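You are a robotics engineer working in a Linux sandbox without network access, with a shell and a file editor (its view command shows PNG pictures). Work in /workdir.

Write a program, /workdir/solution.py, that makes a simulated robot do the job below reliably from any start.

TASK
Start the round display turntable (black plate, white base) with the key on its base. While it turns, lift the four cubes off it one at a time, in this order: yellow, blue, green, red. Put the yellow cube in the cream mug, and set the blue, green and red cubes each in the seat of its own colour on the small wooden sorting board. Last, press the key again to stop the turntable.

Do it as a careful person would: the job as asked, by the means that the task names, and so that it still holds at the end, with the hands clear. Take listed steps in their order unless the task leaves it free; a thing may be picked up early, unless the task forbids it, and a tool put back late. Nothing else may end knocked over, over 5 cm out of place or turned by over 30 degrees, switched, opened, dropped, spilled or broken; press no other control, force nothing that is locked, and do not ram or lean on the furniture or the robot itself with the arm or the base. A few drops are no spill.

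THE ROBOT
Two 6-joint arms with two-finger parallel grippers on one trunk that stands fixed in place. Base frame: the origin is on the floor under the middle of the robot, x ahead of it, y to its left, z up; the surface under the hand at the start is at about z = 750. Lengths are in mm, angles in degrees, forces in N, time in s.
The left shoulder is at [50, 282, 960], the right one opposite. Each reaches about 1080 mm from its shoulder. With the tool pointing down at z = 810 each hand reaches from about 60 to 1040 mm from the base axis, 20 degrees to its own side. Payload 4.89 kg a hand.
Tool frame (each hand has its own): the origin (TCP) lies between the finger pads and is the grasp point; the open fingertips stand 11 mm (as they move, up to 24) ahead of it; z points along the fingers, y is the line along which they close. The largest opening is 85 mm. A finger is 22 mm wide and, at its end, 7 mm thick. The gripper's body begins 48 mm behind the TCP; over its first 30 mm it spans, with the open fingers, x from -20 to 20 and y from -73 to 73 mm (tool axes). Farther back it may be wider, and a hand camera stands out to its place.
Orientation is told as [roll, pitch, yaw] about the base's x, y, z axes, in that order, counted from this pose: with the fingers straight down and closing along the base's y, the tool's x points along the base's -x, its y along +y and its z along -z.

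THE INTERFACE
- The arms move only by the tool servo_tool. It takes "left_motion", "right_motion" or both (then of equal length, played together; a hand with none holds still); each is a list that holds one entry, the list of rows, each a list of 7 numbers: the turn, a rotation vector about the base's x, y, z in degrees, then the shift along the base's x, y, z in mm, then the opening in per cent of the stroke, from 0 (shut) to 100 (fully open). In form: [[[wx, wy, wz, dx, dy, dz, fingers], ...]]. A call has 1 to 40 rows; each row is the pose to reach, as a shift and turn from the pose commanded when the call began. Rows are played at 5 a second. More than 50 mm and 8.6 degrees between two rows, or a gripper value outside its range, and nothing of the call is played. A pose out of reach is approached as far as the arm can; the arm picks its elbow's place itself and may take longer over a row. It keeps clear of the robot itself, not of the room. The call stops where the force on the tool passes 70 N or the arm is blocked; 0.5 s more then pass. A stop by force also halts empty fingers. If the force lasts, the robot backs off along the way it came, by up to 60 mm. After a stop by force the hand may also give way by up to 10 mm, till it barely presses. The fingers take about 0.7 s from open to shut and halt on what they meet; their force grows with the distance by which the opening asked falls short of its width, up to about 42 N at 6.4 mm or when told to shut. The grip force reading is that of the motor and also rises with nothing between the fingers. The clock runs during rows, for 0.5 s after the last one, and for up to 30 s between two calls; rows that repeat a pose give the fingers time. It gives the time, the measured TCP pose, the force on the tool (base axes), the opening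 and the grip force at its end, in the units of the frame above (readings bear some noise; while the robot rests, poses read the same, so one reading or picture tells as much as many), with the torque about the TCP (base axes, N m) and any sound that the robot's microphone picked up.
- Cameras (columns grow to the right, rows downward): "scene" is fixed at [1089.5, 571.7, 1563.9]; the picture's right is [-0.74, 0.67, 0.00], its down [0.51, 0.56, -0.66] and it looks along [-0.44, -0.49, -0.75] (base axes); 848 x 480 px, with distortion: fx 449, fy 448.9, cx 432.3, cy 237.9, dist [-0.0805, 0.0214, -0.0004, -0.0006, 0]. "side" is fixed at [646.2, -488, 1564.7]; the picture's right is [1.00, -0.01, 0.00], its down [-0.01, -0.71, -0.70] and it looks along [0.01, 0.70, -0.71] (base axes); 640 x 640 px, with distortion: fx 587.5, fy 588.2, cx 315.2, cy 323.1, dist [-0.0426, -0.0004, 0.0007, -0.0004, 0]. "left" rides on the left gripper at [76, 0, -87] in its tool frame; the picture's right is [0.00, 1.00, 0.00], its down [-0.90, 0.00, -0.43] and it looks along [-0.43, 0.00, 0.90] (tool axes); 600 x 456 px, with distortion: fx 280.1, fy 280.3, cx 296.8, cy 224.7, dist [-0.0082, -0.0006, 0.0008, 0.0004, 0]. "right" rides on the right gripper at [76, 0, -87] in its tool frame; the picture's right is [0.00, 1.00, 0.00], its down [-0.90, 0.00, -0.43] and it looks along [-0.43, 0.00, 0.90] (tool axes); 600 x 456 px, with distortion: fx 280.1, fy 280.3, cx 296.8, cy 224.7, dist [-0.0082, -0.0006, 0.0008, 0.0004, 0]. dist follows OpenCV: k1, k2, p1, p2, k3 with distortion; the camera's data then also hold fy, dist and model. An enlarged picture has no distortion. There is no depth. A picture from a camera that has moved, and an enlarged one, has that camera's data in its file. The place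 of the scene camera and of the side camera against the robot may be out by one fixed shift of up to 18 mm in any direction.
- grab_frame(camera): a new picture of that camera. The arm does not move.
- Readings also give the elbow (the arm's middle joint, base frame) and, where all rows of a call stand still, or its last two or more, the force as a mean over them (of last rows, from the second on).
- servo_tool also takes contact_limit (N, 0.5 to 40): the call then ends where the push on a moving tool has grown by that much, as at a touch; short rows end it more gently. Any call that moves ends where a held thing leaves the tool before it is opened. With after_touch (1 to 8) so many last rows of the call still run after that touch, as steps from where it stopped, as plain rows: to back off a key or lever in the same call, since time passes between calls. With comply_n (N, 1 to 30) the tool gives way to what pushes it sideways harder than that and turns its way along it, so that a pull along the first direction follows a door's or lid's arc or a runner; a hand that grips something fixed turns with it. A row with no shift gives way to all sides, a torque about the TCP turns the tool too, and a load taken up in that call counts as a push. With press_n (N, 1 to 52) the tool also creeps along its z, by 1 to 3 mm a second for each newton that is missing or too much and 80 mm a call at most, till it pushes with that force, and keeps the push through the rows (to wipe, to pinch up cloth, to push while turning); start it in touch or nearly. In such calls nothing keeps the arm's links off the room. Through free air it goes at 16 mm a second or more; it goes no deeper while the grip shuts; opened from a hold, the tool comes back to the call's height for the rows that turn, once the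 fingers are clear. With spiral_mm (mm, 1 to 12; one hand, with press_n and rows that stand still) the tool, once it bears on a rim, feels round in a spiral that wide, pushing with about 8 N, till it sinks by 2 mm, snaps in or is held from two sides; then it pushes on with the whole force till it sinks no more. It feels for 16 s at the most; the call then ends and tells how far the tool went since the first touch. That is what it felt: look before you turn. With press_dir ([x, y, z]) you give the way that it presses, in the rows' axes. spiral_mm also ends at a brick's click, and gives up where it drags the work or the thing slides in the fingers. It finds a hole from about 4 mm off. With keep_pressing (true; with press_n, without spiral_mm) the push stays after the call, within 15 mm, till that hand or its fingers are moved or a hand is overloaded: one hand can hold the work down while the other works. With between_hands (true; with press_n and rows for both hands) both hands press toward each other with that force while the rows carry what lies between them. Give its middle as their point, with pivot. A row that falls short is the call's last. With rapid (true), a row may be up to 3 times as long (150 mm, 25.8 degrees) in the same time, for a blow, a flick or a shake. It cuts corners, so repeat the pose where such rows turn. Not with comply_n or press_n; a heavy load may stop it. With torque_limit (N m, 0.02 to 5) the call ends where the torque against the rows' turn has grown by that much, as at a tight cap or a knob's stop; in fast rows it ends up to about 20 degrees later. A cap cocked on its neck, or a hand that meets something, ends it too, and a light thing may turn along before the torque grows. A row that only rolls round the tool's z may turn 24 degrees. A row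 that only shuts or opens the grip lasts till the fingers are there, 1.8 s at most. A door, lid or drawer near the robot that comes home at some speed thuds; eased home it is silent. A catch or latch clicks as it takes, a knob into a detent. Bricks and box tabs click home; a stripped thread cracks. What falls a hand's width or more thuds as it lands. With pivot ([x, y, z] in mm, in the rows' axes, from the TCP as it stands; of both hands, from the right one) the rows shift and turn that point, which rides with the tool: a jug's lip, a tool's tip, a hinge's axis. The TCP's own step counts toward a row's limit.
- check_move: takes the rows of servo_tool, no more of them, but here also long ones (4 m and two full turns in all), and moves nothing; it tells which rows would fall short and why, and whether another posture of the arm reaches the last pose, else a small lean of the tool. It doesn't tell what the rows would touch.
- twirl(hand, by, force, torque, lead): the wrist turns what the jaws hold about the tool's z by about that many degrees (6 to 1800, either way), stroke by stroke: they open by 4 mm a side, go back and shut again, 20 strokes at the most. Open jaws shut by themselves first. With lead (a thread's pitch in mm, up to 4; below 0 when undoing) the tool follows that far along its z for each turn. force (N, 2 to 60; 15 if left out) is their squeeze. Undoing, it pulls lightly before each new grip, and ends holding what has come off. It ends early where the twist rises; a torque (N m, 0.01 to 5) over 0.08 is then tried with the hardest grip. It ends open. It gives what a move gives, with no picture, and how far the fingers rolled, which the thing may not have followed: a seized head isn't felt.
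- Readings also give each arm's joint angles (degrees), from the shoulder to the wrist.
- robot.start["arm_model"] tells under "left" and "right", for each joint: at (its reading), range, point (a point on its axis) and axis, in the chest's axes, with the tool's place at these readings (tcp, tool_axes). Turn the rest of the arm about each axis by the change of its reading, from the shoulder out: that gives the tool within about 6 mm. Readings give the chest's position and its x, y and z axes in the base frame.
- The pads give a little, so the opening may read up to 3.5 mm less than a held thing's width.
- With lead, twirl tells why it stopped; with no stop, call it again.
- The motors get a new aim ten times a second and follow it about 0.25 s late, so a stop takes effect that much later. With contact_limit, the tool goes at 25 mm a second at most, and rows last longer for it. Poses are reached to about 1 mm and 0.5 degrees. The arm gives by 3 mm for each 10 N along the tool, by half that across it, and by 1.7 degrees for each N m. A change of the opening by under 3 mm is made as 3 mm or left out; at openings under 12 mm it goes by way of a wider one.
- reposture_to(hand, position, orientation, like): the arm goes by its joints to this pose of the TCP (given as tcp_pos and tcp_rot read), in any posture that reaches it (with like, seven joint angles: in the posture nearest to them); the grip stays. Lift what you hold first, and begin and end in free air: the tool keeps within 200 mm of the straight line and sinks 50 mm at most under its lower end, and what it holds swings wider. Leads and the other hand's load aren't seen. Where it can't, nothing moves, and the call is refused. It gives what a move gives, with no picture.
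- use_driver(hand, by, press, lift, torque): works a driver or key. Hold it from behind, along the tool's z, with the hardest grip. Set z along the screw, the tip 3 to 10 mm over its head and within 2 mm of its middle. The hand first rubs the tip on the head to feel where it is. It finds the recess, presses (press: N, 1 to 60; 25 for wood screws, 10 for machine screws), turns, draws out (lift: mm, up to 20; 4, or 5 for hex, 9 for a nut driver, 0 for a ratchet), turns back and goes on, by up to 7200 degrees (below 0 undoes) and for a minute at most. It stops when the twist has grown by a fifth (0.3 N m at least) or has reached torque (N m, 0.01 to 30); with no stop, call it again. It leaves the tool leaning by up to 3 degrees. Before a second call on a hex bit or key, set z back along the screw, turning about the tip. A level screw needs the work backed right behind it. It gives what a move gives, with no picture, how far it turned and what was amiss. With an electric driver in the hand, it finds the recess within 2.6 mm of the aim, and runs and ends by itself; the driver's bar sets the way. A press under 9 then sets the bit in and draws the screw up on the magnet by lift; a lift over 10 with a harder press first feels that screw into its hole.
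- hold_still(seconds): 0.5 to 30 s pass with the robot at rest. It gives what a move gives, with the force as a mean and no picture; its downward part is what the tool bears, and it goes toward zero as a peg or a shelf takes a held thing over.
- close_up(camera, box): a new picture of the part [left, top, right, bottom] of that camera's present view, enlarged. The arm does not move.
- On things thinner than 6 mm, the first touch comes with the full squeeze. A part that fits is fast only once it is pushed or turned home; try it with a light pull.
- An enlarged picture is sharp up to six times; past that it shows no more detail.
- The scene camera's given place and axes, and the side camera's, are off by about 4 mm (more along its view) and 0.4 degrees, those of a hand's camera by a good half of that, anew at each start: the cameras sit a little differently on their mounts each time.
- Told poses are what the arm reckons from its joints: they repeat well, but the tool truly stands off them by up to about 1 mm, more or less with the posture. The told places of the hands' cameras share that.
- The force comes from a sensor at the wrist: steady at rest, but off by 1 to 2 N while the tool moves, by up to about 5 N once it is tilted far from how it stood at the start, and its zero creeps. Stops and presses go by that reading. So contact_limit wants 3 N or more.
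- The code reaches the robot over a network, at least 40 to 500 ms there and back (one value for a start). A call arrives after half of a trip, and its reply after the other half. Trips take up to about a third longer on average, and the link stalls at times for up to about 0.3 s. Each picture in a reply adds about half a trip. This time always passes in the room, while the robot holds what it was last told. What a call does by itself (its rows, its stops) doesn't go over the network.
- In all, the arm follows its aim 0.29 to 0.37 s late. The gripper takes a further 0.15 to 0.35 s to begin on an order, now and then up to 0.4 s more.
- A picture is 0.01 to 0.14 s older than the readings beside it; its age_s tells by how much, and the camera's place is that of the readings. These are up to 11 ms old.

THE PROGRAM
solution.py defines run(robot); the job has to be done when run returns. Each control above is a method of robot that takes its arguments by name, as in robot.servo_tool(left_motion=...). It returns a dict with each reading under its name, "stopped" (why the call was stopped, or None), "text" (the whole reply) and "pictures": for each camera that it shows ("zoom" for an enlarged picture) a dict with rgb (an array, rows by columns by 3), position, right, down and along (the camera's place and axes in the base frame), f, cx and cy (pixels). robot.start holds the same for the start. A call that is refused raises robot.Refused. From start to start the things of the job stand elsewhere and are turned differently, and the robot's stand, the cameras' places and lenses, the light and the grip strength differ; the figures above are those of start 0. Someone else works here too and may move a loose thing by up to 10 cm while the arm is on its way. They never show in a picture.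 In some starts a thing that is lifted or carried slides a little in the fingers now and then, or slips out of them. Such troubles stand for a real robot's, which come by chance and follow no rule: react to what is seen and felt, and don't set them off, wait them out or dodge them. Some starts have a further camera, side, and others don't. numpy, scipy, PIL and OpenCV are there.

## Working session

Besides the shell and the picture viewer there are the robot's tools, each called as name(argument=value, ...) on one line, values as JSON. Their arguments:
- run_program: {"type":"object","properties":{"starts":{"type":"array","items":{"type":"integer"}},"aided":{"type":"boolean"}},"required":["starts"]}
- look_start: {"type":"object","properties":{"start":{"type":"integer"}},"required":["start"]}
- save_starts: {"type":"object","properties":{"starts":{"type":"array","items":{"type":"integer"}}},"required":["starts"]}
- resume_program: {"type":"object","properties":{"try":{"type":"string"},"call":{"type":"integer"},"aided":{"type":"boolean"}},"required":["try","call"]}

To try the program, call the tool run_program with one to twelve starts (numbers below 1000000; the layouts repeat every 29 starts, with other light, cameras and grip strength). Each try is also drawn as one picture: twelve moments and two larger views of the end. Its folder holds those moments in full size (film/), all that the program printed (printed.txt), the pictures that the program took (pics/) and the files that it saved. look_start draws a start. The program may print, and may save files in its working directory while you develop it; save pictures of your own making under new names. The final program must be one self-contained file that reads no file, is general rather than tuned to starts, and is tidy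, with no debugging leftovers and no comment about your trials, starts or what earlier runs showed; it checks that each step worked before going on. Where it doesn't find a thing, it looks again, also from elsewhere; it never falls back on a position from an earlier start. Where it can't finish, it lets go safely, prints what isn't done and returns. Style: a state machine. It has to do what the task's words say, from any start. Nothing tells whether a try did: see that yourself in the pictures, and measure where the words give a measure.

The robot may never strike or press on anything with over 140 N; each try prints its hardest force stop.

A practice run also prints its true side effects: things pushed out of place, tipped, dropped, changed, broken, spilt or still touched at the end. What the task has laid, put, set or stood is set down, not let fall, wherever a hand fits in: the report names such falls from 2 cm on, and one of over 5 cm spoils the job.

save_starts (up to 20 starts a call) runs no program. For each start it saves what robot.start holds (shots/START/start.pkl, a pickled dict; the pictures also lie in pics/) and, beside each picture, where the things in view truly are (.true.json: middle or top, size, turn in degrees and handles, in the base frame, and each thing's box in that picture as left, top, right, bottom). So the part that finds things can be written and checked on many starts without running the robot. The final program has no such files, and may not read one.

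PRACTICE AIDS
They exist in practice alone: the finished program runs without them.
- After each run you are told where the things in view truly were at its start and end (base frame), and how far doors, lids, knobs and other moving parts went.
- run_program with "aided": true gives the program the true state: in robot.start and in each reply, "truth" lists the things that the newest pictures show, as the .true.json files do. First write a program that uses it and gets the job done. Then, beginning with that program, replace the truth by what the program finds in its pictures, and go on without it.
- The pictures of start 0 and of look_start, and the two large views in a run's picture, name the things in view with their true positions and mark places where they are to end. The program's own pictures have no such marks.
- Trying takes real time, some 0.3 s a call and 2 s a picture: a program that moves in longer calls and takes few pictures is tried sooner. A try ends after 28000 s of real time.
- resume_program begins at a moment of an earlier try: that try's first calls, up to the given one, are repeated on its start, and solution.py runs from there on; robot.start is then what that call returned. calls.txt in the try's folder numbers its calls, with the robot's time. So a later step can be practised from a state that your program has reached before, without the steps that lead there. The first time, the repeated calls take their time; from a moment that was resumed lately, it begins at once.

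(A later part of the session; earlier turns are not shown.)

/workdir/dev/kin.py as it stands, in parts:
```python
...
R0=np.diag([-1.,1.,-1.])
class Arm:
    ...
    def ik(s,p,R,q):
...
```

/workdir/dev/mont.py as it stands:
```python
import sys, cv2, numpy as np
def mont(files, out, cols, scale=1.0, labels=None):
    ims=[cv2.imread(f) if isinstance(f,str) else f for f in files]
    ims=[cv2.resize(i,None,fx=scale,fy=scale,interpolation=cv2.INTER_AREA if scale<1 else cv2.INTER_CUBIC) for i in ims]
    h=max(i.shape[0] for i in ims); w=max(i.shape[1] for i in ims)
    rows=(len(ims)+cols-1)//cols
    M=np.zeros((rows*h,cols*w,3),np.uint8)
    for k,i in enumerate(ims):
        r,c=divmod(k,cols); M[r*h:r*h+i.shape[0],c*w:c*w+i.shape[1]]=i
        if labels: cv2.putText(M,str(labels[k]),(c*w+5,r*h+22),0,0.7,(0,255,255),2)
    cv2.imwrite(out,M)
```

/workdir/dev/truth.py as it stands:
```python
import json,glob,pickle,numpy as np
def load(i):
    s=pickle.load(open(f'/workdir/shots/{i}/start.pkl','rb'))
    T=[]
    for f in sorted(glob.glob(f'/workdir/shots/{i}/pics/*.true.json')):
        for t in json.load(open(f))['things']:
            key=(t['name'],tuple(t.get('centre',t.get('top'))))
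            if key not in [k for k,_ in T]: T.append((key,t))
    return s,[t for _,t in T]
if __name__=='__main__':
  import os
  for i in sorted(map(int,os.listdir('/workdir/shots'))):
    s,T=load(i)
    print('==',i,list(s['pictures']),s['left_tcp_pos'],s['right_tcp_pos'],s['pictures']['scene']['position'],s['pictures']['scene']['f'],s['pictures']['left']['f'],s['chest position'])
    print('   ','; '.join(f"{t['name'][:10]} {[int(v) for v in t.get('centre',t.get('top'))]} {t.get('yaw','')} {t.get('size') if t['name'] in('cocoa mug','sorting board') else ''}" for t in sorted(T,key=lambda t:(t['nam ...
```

View /workdir/runs/003_start0/film.png

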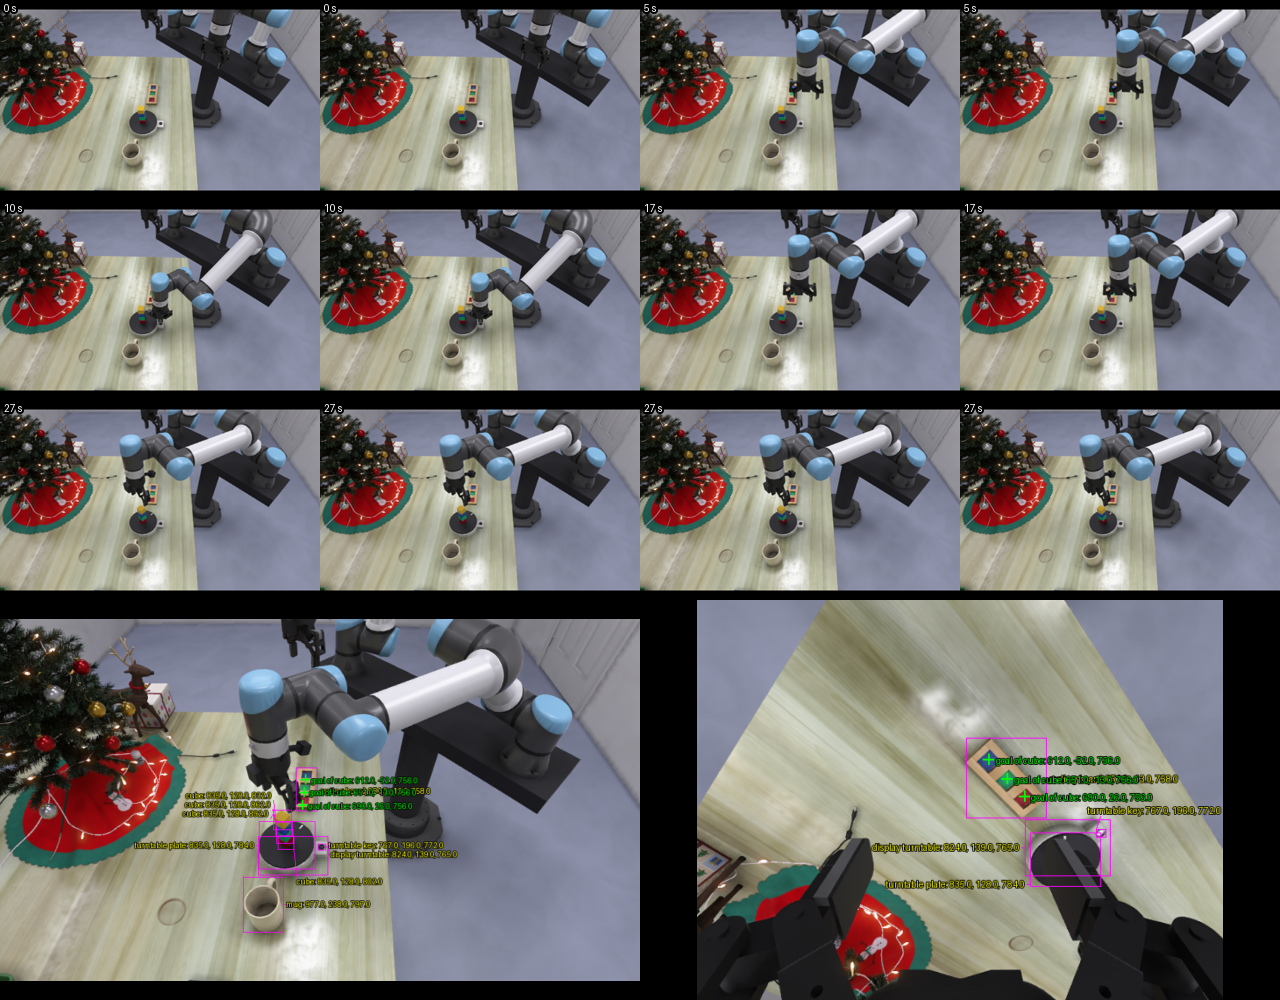

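```bash
cd /workdir/dev; python3 -c "
from mont import mont
d='../runs/003_start0/pics/'
mont([d+'002_left.png',d+'003_zoom.png',d+'016_left.png',d+'019_left.png',d+'010_scene.png',d+'011_side.png'],'a.png',2)
"; python3 - <<'E'
from truth import load
from kin import *
for i in range(12):
    s,T=load(i)
    for h in('left','right'):
        p=s['pictures'][h]; R=Rot.from_euler('xyz',s[h+'_tcp_rot'],degrees=True).as_matrix()@R0
        print(i,h,np.round(R.T@(p['position']-s[h+'_tcp_pos']),1),np.round(R.T@p['along'],3),np.round(R.T@p['right'],3),p['f'],p['cx'],p['cy'],p['dist'],p['age_s'])
E
```

```text
0 left [ 74.9  -0.4 -87.2] [-0.43   0.001  0.903] [-0.001  1.    -0.001] 280.1 296.8 224.7 [-0.0082 -0.0006  0.0008  0.0004  0.    ] 0.033
0 right [ 75.6  -0.4 -86.2] [-0.431  0.001  0.902] [ 0.001  1.    -0.001] 280.1 296.8 224.7 [-0.0082 -0.0006  0.0008  0.0004  0.    ] 0.042
1 left [ 76.9  -0.4 -87.2] [-0.43  -0.001  0.903] [0.001 1.    0.002] 280.1 296.8 224.7 [-0.0082 -0.0006  0.0008  0.0004  0.    ] 0.044
1 right [ 76.   -0.2 -85.7] [-0.43  -0.001  0.903] [0.001 1.    0.001] 280.1 296.8 224.7 [-0.0082 -0.0006  0.0008  0.0004  0.    ] 0.036
2 left [ 76.5   0.7 -87.3] [-0.432 -0.001  0.902] [-0.001  1.     0.001] 280.1 296.8 224.7 [-0.0082 -0.0006  0.0008  0.0004  0.    ] 0.045
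2 right [ 75.9   0.4 -86.5] [-0.432 -0.002  0.902] [-0.001  1.     0.001] 280.1 296.8 224.7 [-0.0082 -0.0006  0.0008  0.0004  0.    ] 0.042
3 left [ 75.5   1.2 -87. ] [-0.43   0.001  0.903] [-0.001  1.    -0.001] 280.1 296.8 224.7 [-0.0082 -0.0006  0.0008  0.0004  0.    ] 0.017
3 right [ 75.5   0.2 -85.8] [-0.43   0.     0.903] [-0.001  1.    -0.   ] 280.1 296.8 224.7 [-0.0082 -0.0006  0.0008  0.0004  0.    ] 0.03
4 left [ 75.5   1.2 -87.3] [-0.431  0.     0.903] [-0.001  1.    -0.001] 280.1 296.8 224.7 [-0.0082 -0.0006  0.0008  0.0004  0.    ] 0.034
4 right [ 75.6   0.2 -85.7] [-0.431 -0.     0.902] [-0.001  1.    -0.   ] 280.1 296.8 224.7 [-0.0082 -0.0006  0.0008  0.0004  0.    ] 0.026
5 left [ 74.9   0.2 -87.3] [-0.43   0.001  0.903] [ 0.     1.    -0.002] 280.1 296.8 224.7 [-0.0082 -0.0006  0.0008  0.0004  0.    ] 0.134
5 right [ 75.6  -0.1 -86. ] [-0.431  0.002  0.902] [ 0.     1.    -0.002] 280.1 296.8 224.7 [-0.0082 -0.0006  0.0008  0.0004  0.    ] 0.113
6 left [ 76.3   1.1 -87.2] [-0.43  -0.     0.903] [0. 1. 0.] 280.1 296.8 224.7 [-0.0082 -0.0006  0.0008  0.0004  0.    ] 0.048
6 right [ 75.9   0.3 -85.9] [-0.43   0.001  0.903] [ 0.001  1.    -0.   ] 280.1 296.8 224.7 [-0.0082 -0.0006  0.0008  0.0004  0.    ] 0.041
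7 left [ 76.7  -0.2 -86.9] [-0.431  0.001  0.902] [ 0.     1.    -0.001] 280.1 296.8 224.7 [-0.0082 -0.0006  0.0008  0.0004  0.    ] 0.099
7 right [ 75.9  -0.1 -86.3] [-0.43   0.001  0.903] [0.001 1.    0.   ] 280.1 296.8 224.7 [-0.0082 -0.0006  0.0008  0.0004  0.    ] 0.096
8 left [ 75.4  -1.5 -87.3] [-0.432  0.001  0.902] [ 0.001  1.    -0.   ] 280.1 296.8 224.7 [-0.0082 -0.0006  0.0008  0.0004  0.    ] 0.023
8 right [ 75.8  -0.3 -86. ] [-0.431 -0.001  0.902] [-0.001  1.     0.   ] 280.1 296.8 224.7 [-0.0082 -0.0006  0.0008  0.0004  0.    ] 0.019
9 left [ 76.3  -1.3 -87. ] [-0.431  0.001  0.903] [ 0.     1.    -0.001] 280.1 296.8 224.7 [-0.0082 -0.0006  0.0008  0.0004  0.    ] 0.082
9 right [ 76.1  -0.3 -86.2] [-0.431  0.001  0.903] [ 0.     1.    -0.001] 280.1 296.8 224.7 [-0.0082 -0.0006  0.0008  0.0004  0.    ] 0.075
10 left [ 76.2   1.3 -87.2] [-0.43  -0.001  0.903] [-0.002  1.     0.   ] 280.1 296.8 224.7 [-0.0082 -0.0006  0.0008  0.0004  0.    ] 0.1
10 right [ 76.    0.2 -85.7] [-0.429  0.     0.903] [-0.  1. -0.] 280.1 296.8 224.7 [-0.0082 -0.0006  0.0008  0.0004  0.    ] 0.079
11 left [ 77.    0.3 -87. ] [-0.431 -0.     0.902] [0.001 1.    0.001] 280.1 296.8 224.7 [-0.0082 -0.0006  0.0008  0.0004  0.    ] 0.021
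11 right [ 75.9   0.  -85.7] [-0.43   0.     0.902] [0.001 1.    0.   ] 280.1 296.8 224.7 [-0.0082 -0.0006  0.0008  0.0004  0.    ] 0.032
```

View /workdir/dev/a.png

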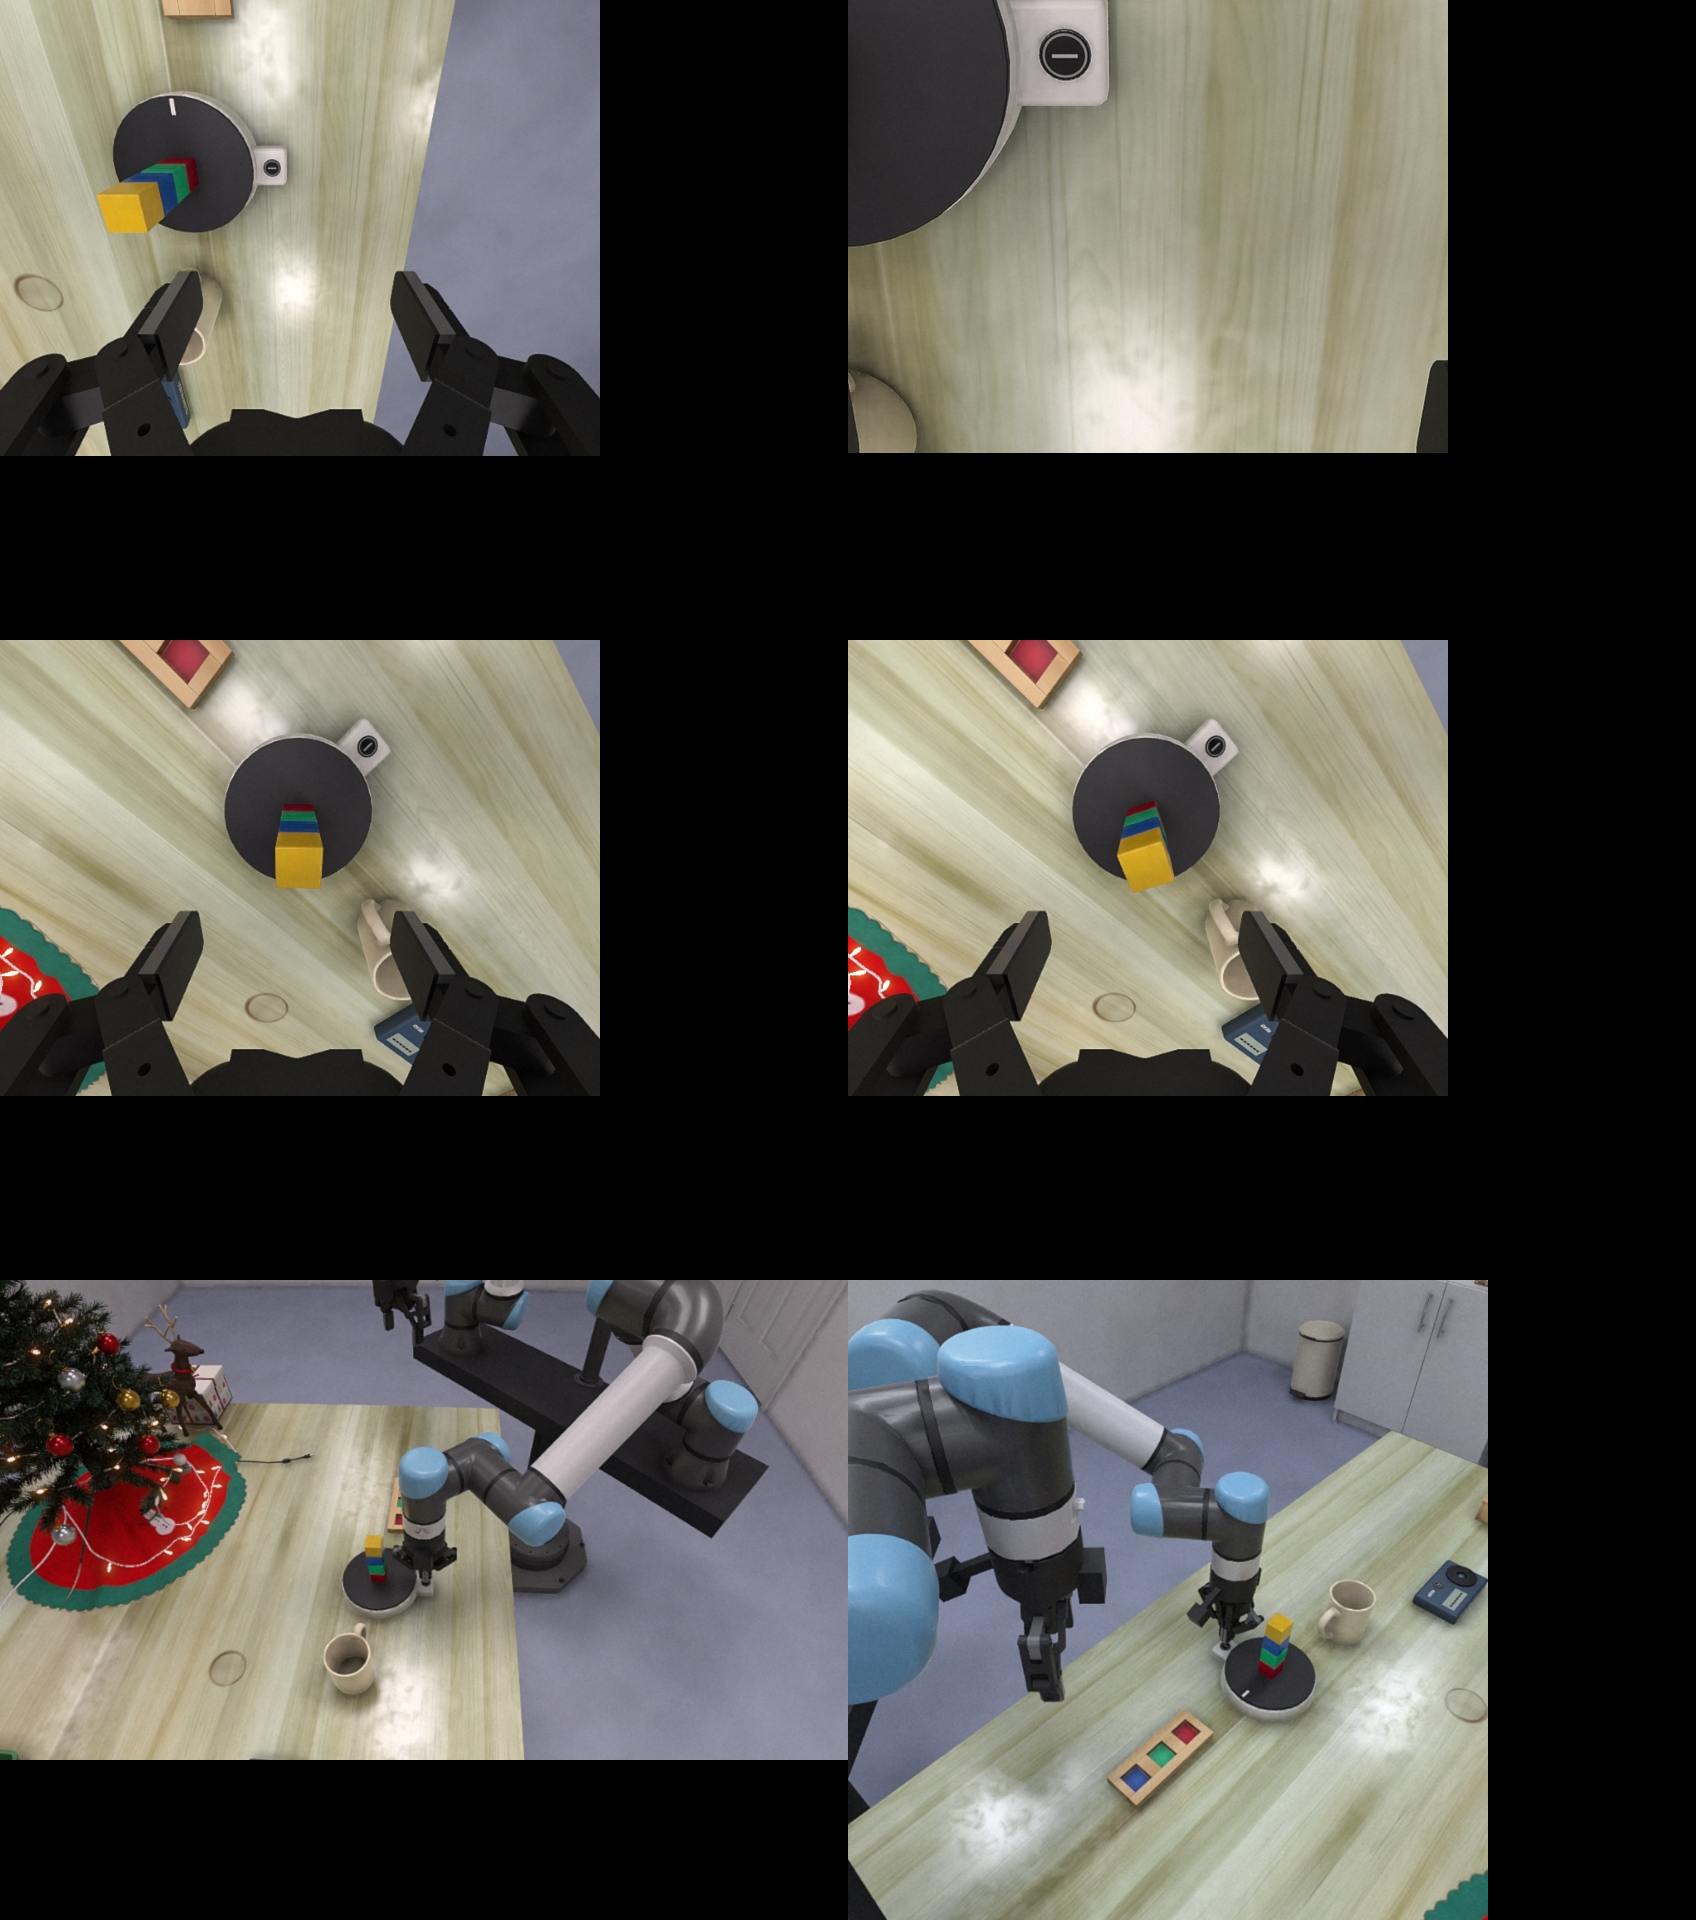

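```bash
cd /workdir; df -h . | tail -1; cat > dev/base1.py <<'E'
import numpy as np, time, pickle, os
from scipy.spatial.transform import Rotation as Rot
R0=np.diag([-1.,1.,-1.])
def rpy(r): return Rot.from_euler('xyz',r,degrees=True).as_matrix()@R0
def ori(yaw,tilt=0): return Rot.from_euler('ZY',[yaw,-tilt],degrees=True).as_matrix()@R0
def wrap(a,m=360): return (a+m/2)%m-m/2
E
sed -n '4,$p' dev/kin.py >> dev/base1.py; cat >> dev/base1.py <<'E'
class Rb:
    def __init__(s,robot):
        s.r=robot; s.last=robot.start; s.g={'left':100,'right':100}; s.truth={}; s.log=[]; s.note(robot.start,'start')
        s.arm={h:Arm(robot.start,h) for h in s.g}
    def note(s,o,tag=''):
        cubes=[]
        for t in o.get('truth',[]): s.truth[t['name']]=t
        s.log.append(dict(tag=tag,reply={k:v for k,v in o.items() if k not in('pictures','text')},pics={c:{k:v for k,v in p.items() if k!='rgb'} for c,p in o.get('pictures',{}).items()}))
        return o
    def save(s): pickle.dump(s.log,open('log.pkl','wb'))
    def pose(s,h): return np.array(s.last[h+'_tcp_pos']),rpy(s.last[h+'_tcp_rot'])
    def call(s,name,tag='',**k):
        o=getattr(s.r,name)(**k)
        if 'left_tcp_pos' in o: s.last=o
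        return s.note(o,tag or name)
    def play(s,h,poses,**k):
        p0,Q=s.pose(h)
        rows=[[*map(float,np.degrees(Rot.from_matrix(R@Q.T).as_rotvec())),*map(float,p-p0),float(g)] for p,R,g in poses]
        s.g[h]=poses[-1][2]; t0=s.last['time']
        o=s.call('servo_tool',**{h+'_motion':[rows]},**k)
        print('move',h,len(rows),np.round(poses[-1][0],1),'->',o[h+'_tcp_pos'],o[h+'_tcp_rot'],'t',o['time'],'F',o[h+'_contact_force'],'gap',o[h+'_finger_gap'],o[h+'_grip_force'],'stop',o['stopped'],[l for l in o['text'].split('\n') if not l.startswith(('left','right','chest','time'))])
        return o
    def move(s,h,p=None,R=None,g=None,step=35,astep=8,hold=1,**k):
        p0,Q=s.pose(h)
        p=p0 if p is None else np.array(p,float); R=Q if R is None else R
        g=s.g[h] if g is None else g
        w=Rot.from_matrix(R@Q.T).as_rotvec(); d=p-p0
        n=int(max(1,np.ceil(np.linalg.norm(d)/step),np.ceil(np.degrees(np.linalg.norm(w))/astep)))
        P=[(p0+d*(i+1)/n,Rot.from_rotvec(w*(i+1)/n).as_matrix()@Q,g) for i in range(n)]
        return s.play(h,P+[P[-1]]*hold,**k)
    def az(s,h,p):
        d=np.array(p[:2])-s.arm[h].pt[0,:2]; return np.degrees(np.arctan2(d[1],d[0]))
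    def ok(s,h,p,R,m=15):
        a=s.arm[h]; q=a.ik(np.array(p,float),R,a.at); return q is not None and q[2]>m
    def mintilt(s,h,p,yaw,m=15):
        for t in range(0,60,2):
            if s.ok(h,p,ori(yaw,t),m): return t
        return 99
    def snap(s,h,tag,zoom=None):
        o=s.call('grab_frame',tag=tag,camera=h)
        if zoom is not None:
            c=o['pictures'][h]; d=np.array(zoom[0])-c['position']; z=d@c['along']
            u=c['cx']+c['f']*(d@c['right'])/z; v=c['cy']+c['f']*(d@c['down'])/z; r=c['f']*zoom[1]/z
            H,W=c['rgb'].shape[:2]
            s.call('close_up',tag=tag+'_zoom',camera=h,box=[int(max(0,u-r)),int(max(0,v-r)),int(min(W,u+r)),int(min(H,v+r))])
        return o
def tip(gap):
    return 11+13*(1-(gap/85.)**2)**0.75
E
cat dev/base1.py > solution.py; cat >> solution.py <<'E'
def run(robot):
    b=Rb(robot)
    try: job(b)
    finally: b.save()
def press(b,h,key,c):
    yaw=np.degrees(np.arctan2(*(c-key)[[1,0]]))+90
    a=b.az(h,key); yaw=a+wrap(yaw-a,180)
    b.move(h,[key[0],key[1],960],ori(yaw),g=100)
    b.snap(h,'key',(key,30))
    b.move(h,g=0,hold=2)
    b.move(h,[key[0],key[1],key[2]+34])
    b.snap(h,'key_low')
    p,R=b.pose(h)
    P=[(p+[0,0,-1.5*(i+1)],R,0) for i in range(14)]; P+=[(P[-1][0]+[0,0,d],R,0) for d in (8,20)]
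    b.play(h,P,contact_limit=6,after_touch=2)
    b.move(h,[key[0],key[1],960])
def job(b):
    T=b.truth
    key=np.array(T['turntable key']['handles'][0]); c=np.array(T['cube']['centre'])
    mug=np.array(T['cocoa mug']['top'])
    seats={k:T[k+' seat of the sorting board'] for k in('blue','green','red')}
    h=min(('left','right'),key=lambda h:b.mintilt(h,[mug[0],mug[1],880],b.az(h,mug)))
    o='left' if h=='right' else 'right'
    b.move(o,[330,560 if o=='left' else -560,1150])
    t=b.mintilt(h,[mug[0],mug[1],930],b.az(h,mug),10)
    print('arm',h,t)
    b.move(h,[c[0],c[1],1000],ori(b.az(h,c),b.mintilt(h,[c[0],c[1],1000],b.az(h,c))))
    b.snap(h,'overview')
    b.move(h,[mug[0],mug[1],930],ori(b.az(h,mug),t))
    b.snap(h,'mug',([mug[0],mug[1],830],70))
    b.move(h,[c[0],c[1],1000],ori(b.az(h,c),b.mintilt(h,[c[0],c[1],1000],b.az(h,c))))
    press(b,h,key,c)
    for k,col in enumerate(('yellow','blue','green','red')):
        top=907-30*k; a=b.az(h,c)
        tilt=b.mintilt(h,[c[0],c[1],top+55],a,20)
        b.move(h,[c[0],c[1],top+55],ori(a-17,tilt),g=100)
        t0=b.call('hold_still',seconds=.5)['time']; t1=b.call('hold_still',seconds=.5)['time']
        L=t1-t0-1.0
        o=b.snap(h,'cube_'+col)
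        t2=b.call('hold_still',seconds=.5)['time']
        cube=max((t for t in o['truth'] if t['name']=='cube' and np.linalg.norm(np.array(t['centre'][:2])-c[:2])<30),key=lambda t:t['centre'][2])
        print(t0,t1,t2,cube)
        tp=t1+(t2-1-t1)*0.4; w=24.
        depth=13 if k==0 else 16
        R=ori(a-17,tilt)
        tstart=t2+L+0.02+0.33
        wait=((a-17-cube['yaw'])/w-(tstart-tp)-1.0)%(90/w)+1.0
        P=[]; p0=b.pose(h)[0]
        n=int(np.ceil(wait/.2))
        for i in range(n+10):
            t=.2*(i+1); R=ori(a-17+w*max(0,min(t-wait,1.7)),tilt)
            grasp=np.array([*cube['centre'][:2],top-depth])-R[:,2]*22.5
            z=max(0,1-t/0.8)*(p0[2]-grasp[2])+max(0,i-n-6)*12
            P.append((grasp+[0,0,z],R,65 if i<n else 0))
        b.play(h,P+[P[-1]])
        o=b.snap(h,'held_'+col,(b.pose(h)[0]+b.pose(h)[1][:,2]*22,35))
        print([t for t in o['truth'] if t['name']=='cube'])
        p,R=b.pose(h)
        held=min((t for t in o['truth'] if t['name']=='cube'),key=lambda t:np.linalg.norm(np.array(t['centre'])-p-R[:,2]*22))
        off=R.T@(np.array(held['centre'])-p); print('in hand',off)
        if k==0:
            am=b.az(h,mug); t=b.mintilt(h,[mug[0],mug[1],900],am,10); R=ori(am,t)
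            b.move(h,np.array([mug[0],mug[1],915])-R@off,R)
            b.snap(h,'mug_held',([mug[0],mug[1],830],70))
            b.move(h,np.array([mug[0],mug[1],862])-R@off,R)
            b.snap(h,'mug_low')
            if MODE: b.move(h,np.array([mug[0],mug[1],790])-R@off,R,step=3,contact_limit=4)
            b.call('grab_frame',camera='scene'); b.call('close_up',camera='side',box=[400,200,600,400])
            b.move(h,g=42,hold=3)
            b.move(h,np.array([mug[0],mug[1],915])-R@off,R)
            b.snap(h,'mug_done',([mug[0],mug[1],830],70))
            b.move(h,[c[0],c[1],960],ori(a,tilt))
        else:
            s=np.array(seats[col]['top']); am=b.az(h,s); R=ori(am+wrap(seats[col]['yaw']-am,90),tilt)
            b.move(h,np.array([s[0],s[1],max(p[2]-20,840)])-R@off,R)
            b.move(h,s+[0,0,80]-R@off,R)
            b.snap(h,'seat_'+col,(s,45))
            b.move(h,s+[0,0,30]-R@off,R)
            b.move(h,s+[0,0,30]-R@off,R)
            b.snap(h,'seatlow_'+col)
            b.move(h,s+[0,0,10]-R@off,R,step=2,contact_limit=4)
            b.move(h,g=50,hold=3)
            b.move(h,s+[0,0,90]-R@off,R)
            b.snap(h,'seated_'+col,(s,45))
            b.move(h,[s[0],s[1],top+30],R)
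    press(b,h,key,c)
    b.snap(h,'end');b.snap(h,'end')
MODE=0
E
```

```text
/dev/vda        252G  1.6G   80G   2% /
```

run_program(starts=[0], aided=true)

```text
start 0: the program ran to its end; ended at 157 s after 108 calls; force stops 0; side effects: none; picture: runs/004_start0/film.png
truly, at the start (base frame, mm): turntable key middle [767.0, 196.0, 772.0], slid to -0.0 (shut 0.0, open 2.0); cube middle [835.0, 128.0, 892.0], turned -135.0 degrees; cocoa mug top [992.0, 248.0, 757.0], turned -145.0 degrees; cube middle [835.0, 128.0, 862.0], turned -135.0 degrees; blue seat of the sorting board top [612.0, -52.0, 756.0], turned -135.0 degrees; cube middle [835.0, 128.0, 832.0], turned -135.0 degrees; green seat of the sorting board top [651.0, -13.0, 756.0], turned -135.0 degrees; cube middle [835.0, 128.0, 802.0], turned -135.0 degrees; red seat of the sorting board top [690.0, 26.0, 756.0], turned -135.0 degrees; sorting board middle [651.0, -13.0, 758.0], turned -135.0 degrees
truly, at the end (base frame, mm): turntable key middle [767.0, 196.0, 772.0], slid to -0.0 (shut 0.0, open 2.0); cube middle [995.0, 253.0, 772.0], turned -74.0 degrees; cocoa mug top [992.0, 248.0, 757.0], turned -145.0 degrees; cube middle [612.0, -52.0, 771.0], turned 45.0 degrees; blue seat of the sorting board top [612.0, -52.0, 756.0], turned -135.0 degrees; cube middle [651.0, -13.0, 771.0], turned 45.0 degrees; green seat of the sorting board top [651.0, -13.0, 756.0], turned -135.0 degrees; cube middle [690.0, 26.0, 771.0], turned 45.0 degrees; red seat of the sorting board top [690.0, 26.0, 756.0], turned -135.0 degrees; turntable plate middle [835.0, 128.0, 784.0], turned to 3069.8 degrees (shut 0.0, open 360.0); display turntable middle [824.0, 139.0, 765.0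], turned -135.0 degrees; mug middle [977.0, 238.0, 797.0], turned -145.0 degrees; sorting board middle [651.0, -13.0, 758.0], turned -135.0 degrees
truly, parts that move: turntable key slides from 0 (shut) to 2 (open) mm: -0 at the start, -0 to -0 on the way, -0 at the end; turntable plate turns from 0 (shut) to 360 (open) degrees: -0 at the start, -0 to 3069.8 on the way, 3069.8 at the end; read key slides from 0 (shut) to 2 (open) mm: -0 at the start, -0 to -0 on the way, -0 at the end
z': [757.0, 787.0]}, {'name': 'cube', 'centre': [612.0, -52.0, 771.0], 'size': [30.0, 30.0, 30.0], 'yaw': 45.0, 'tilt': 0, 'foot_top_z': [756.0, 786.0]}, {'name': 'cube', 'centre': [651.0, -13.0, 771.0], 'size': [30.0, 30.0, 30.0], 'yaw': 45.0, 'tilt': 0, 'foot_top_z': [756.0, 786.0]}, {'name': 'cube', 'centre': [835.0, 128.0, 839.0], 'size': [30.0, 30.0, 30.0], 'yaw': 93.0, 'tilt': 0, 'foot_top_z': [824.0, 854.0]}]
in hand [ 0.02878201 -0.46251825 21.00083923]
move left 8 [690.3  26.3 861. ] -> [690.4, 25.9, 860.7] [-0.1, -0.1, -44.8] t 127.5 F [0.4, 0.0, 0.4] gap 30.0 41.7 stop None []
move left 2 [690.3  26.3 857. ] -> [689.8, 26.8, 857.6] [-0.1, -0.1, -44.8] t 128.8 F [0.4, 0.0, 0.4] gap 30.0 41.6 stop None []
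move left 3 [690.3  26.3 807. ] -> [690.7, 25.8, 806.2] [0.3, 0.1, -45.3] t 130.8 F [-0.1, 0.0, 0.8] gap 30.0 41.7 stop None []
move left 2 [690.3  26.3 807. ] -> [690.3, 26.6, 807.7] [-0.2, 0.1, -44.8] t 132.1 F [0.4, -0.2, 0.1] gap 30.0 41.0 stop None []
move left 12 [690.3  26.3 787. ] -> [690.4, 26.3, 792.1] [0.0, 0.0, -45.0] t 135.3 F [-0.1, 0.0, 1.9] gap 30.0 41.7 stop stopped in row 11 (left hand): the force on the tool changed by as much as was asked; the commanded pose now lies on the row's line, as far along as the tool got ["stopped in row 11 (left hand): the force on the tool changed by as much as was asked; the commanded pose now lies on the row's line, as far along as the tool got"]
move left 4 [690.4  26.3 792.1] -> [690.5, 26.3, 792.1] [0.0, 0.0, -45.0] t 137.4 F [0.0, 0.1, 0.8] gap 42.8 0.0 stop None []
move left 4 [690.3  26.3 867. ] -> [690.4, 26.4, 867.1] [0.0, 0.0, -45.0] t 139.0 F [0.0, -0.2, -0.2] gap 42.8 0.1 stop None []
move left 2 [690.  26. 847.] -> [689.8, 25.8, 847.3] [0.0, 0.0, -45.0] t 140.8 F [0.1, -0.2, 0.6] gap 42.8 0.0 stop None []
move left 13 [767. 196. 960.] -> [767.1, 196.2, 959.8] [-0.2, 0.0, 44.9] t 144.3 F [-0.2, -0.2, 0.3] gap 85.3 0.0 stop None []
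move left 3 [767.1 196.2 959.8] -> [767.1, 196.1, 959.8] [-0.2, 0.0, 44.9] t 147.5 F [0.0, -0.4, 0.2] gap 0.0 33.9 stop None []
move left 6 [767. 196. 808.] -> [766.4, 195.8, 807.9] [-0.2, 0.0, 44.8] t 149.6 F [0.3, 0.1, 1.2] gap 0.0 34.0 stop None []
move left 16 [766.4 195.8 806.9] -> [766.5, 195.8, 815.8] [-0.2, 0.0, 44.8] t 154.1 F [0.2, -0.1, 0.1] gap 0.0 33.2 stop None ['a touch in row 12; it went on from row 15', 'heard: click']
move left 6 [767. 196. 960.] -> [767.5, 195.9, 959.9] [0.1, -0.1, 44.8] t 156.1 F [0.0, -0.2, 0.1] gap 0.0 34.1 stop None []
```

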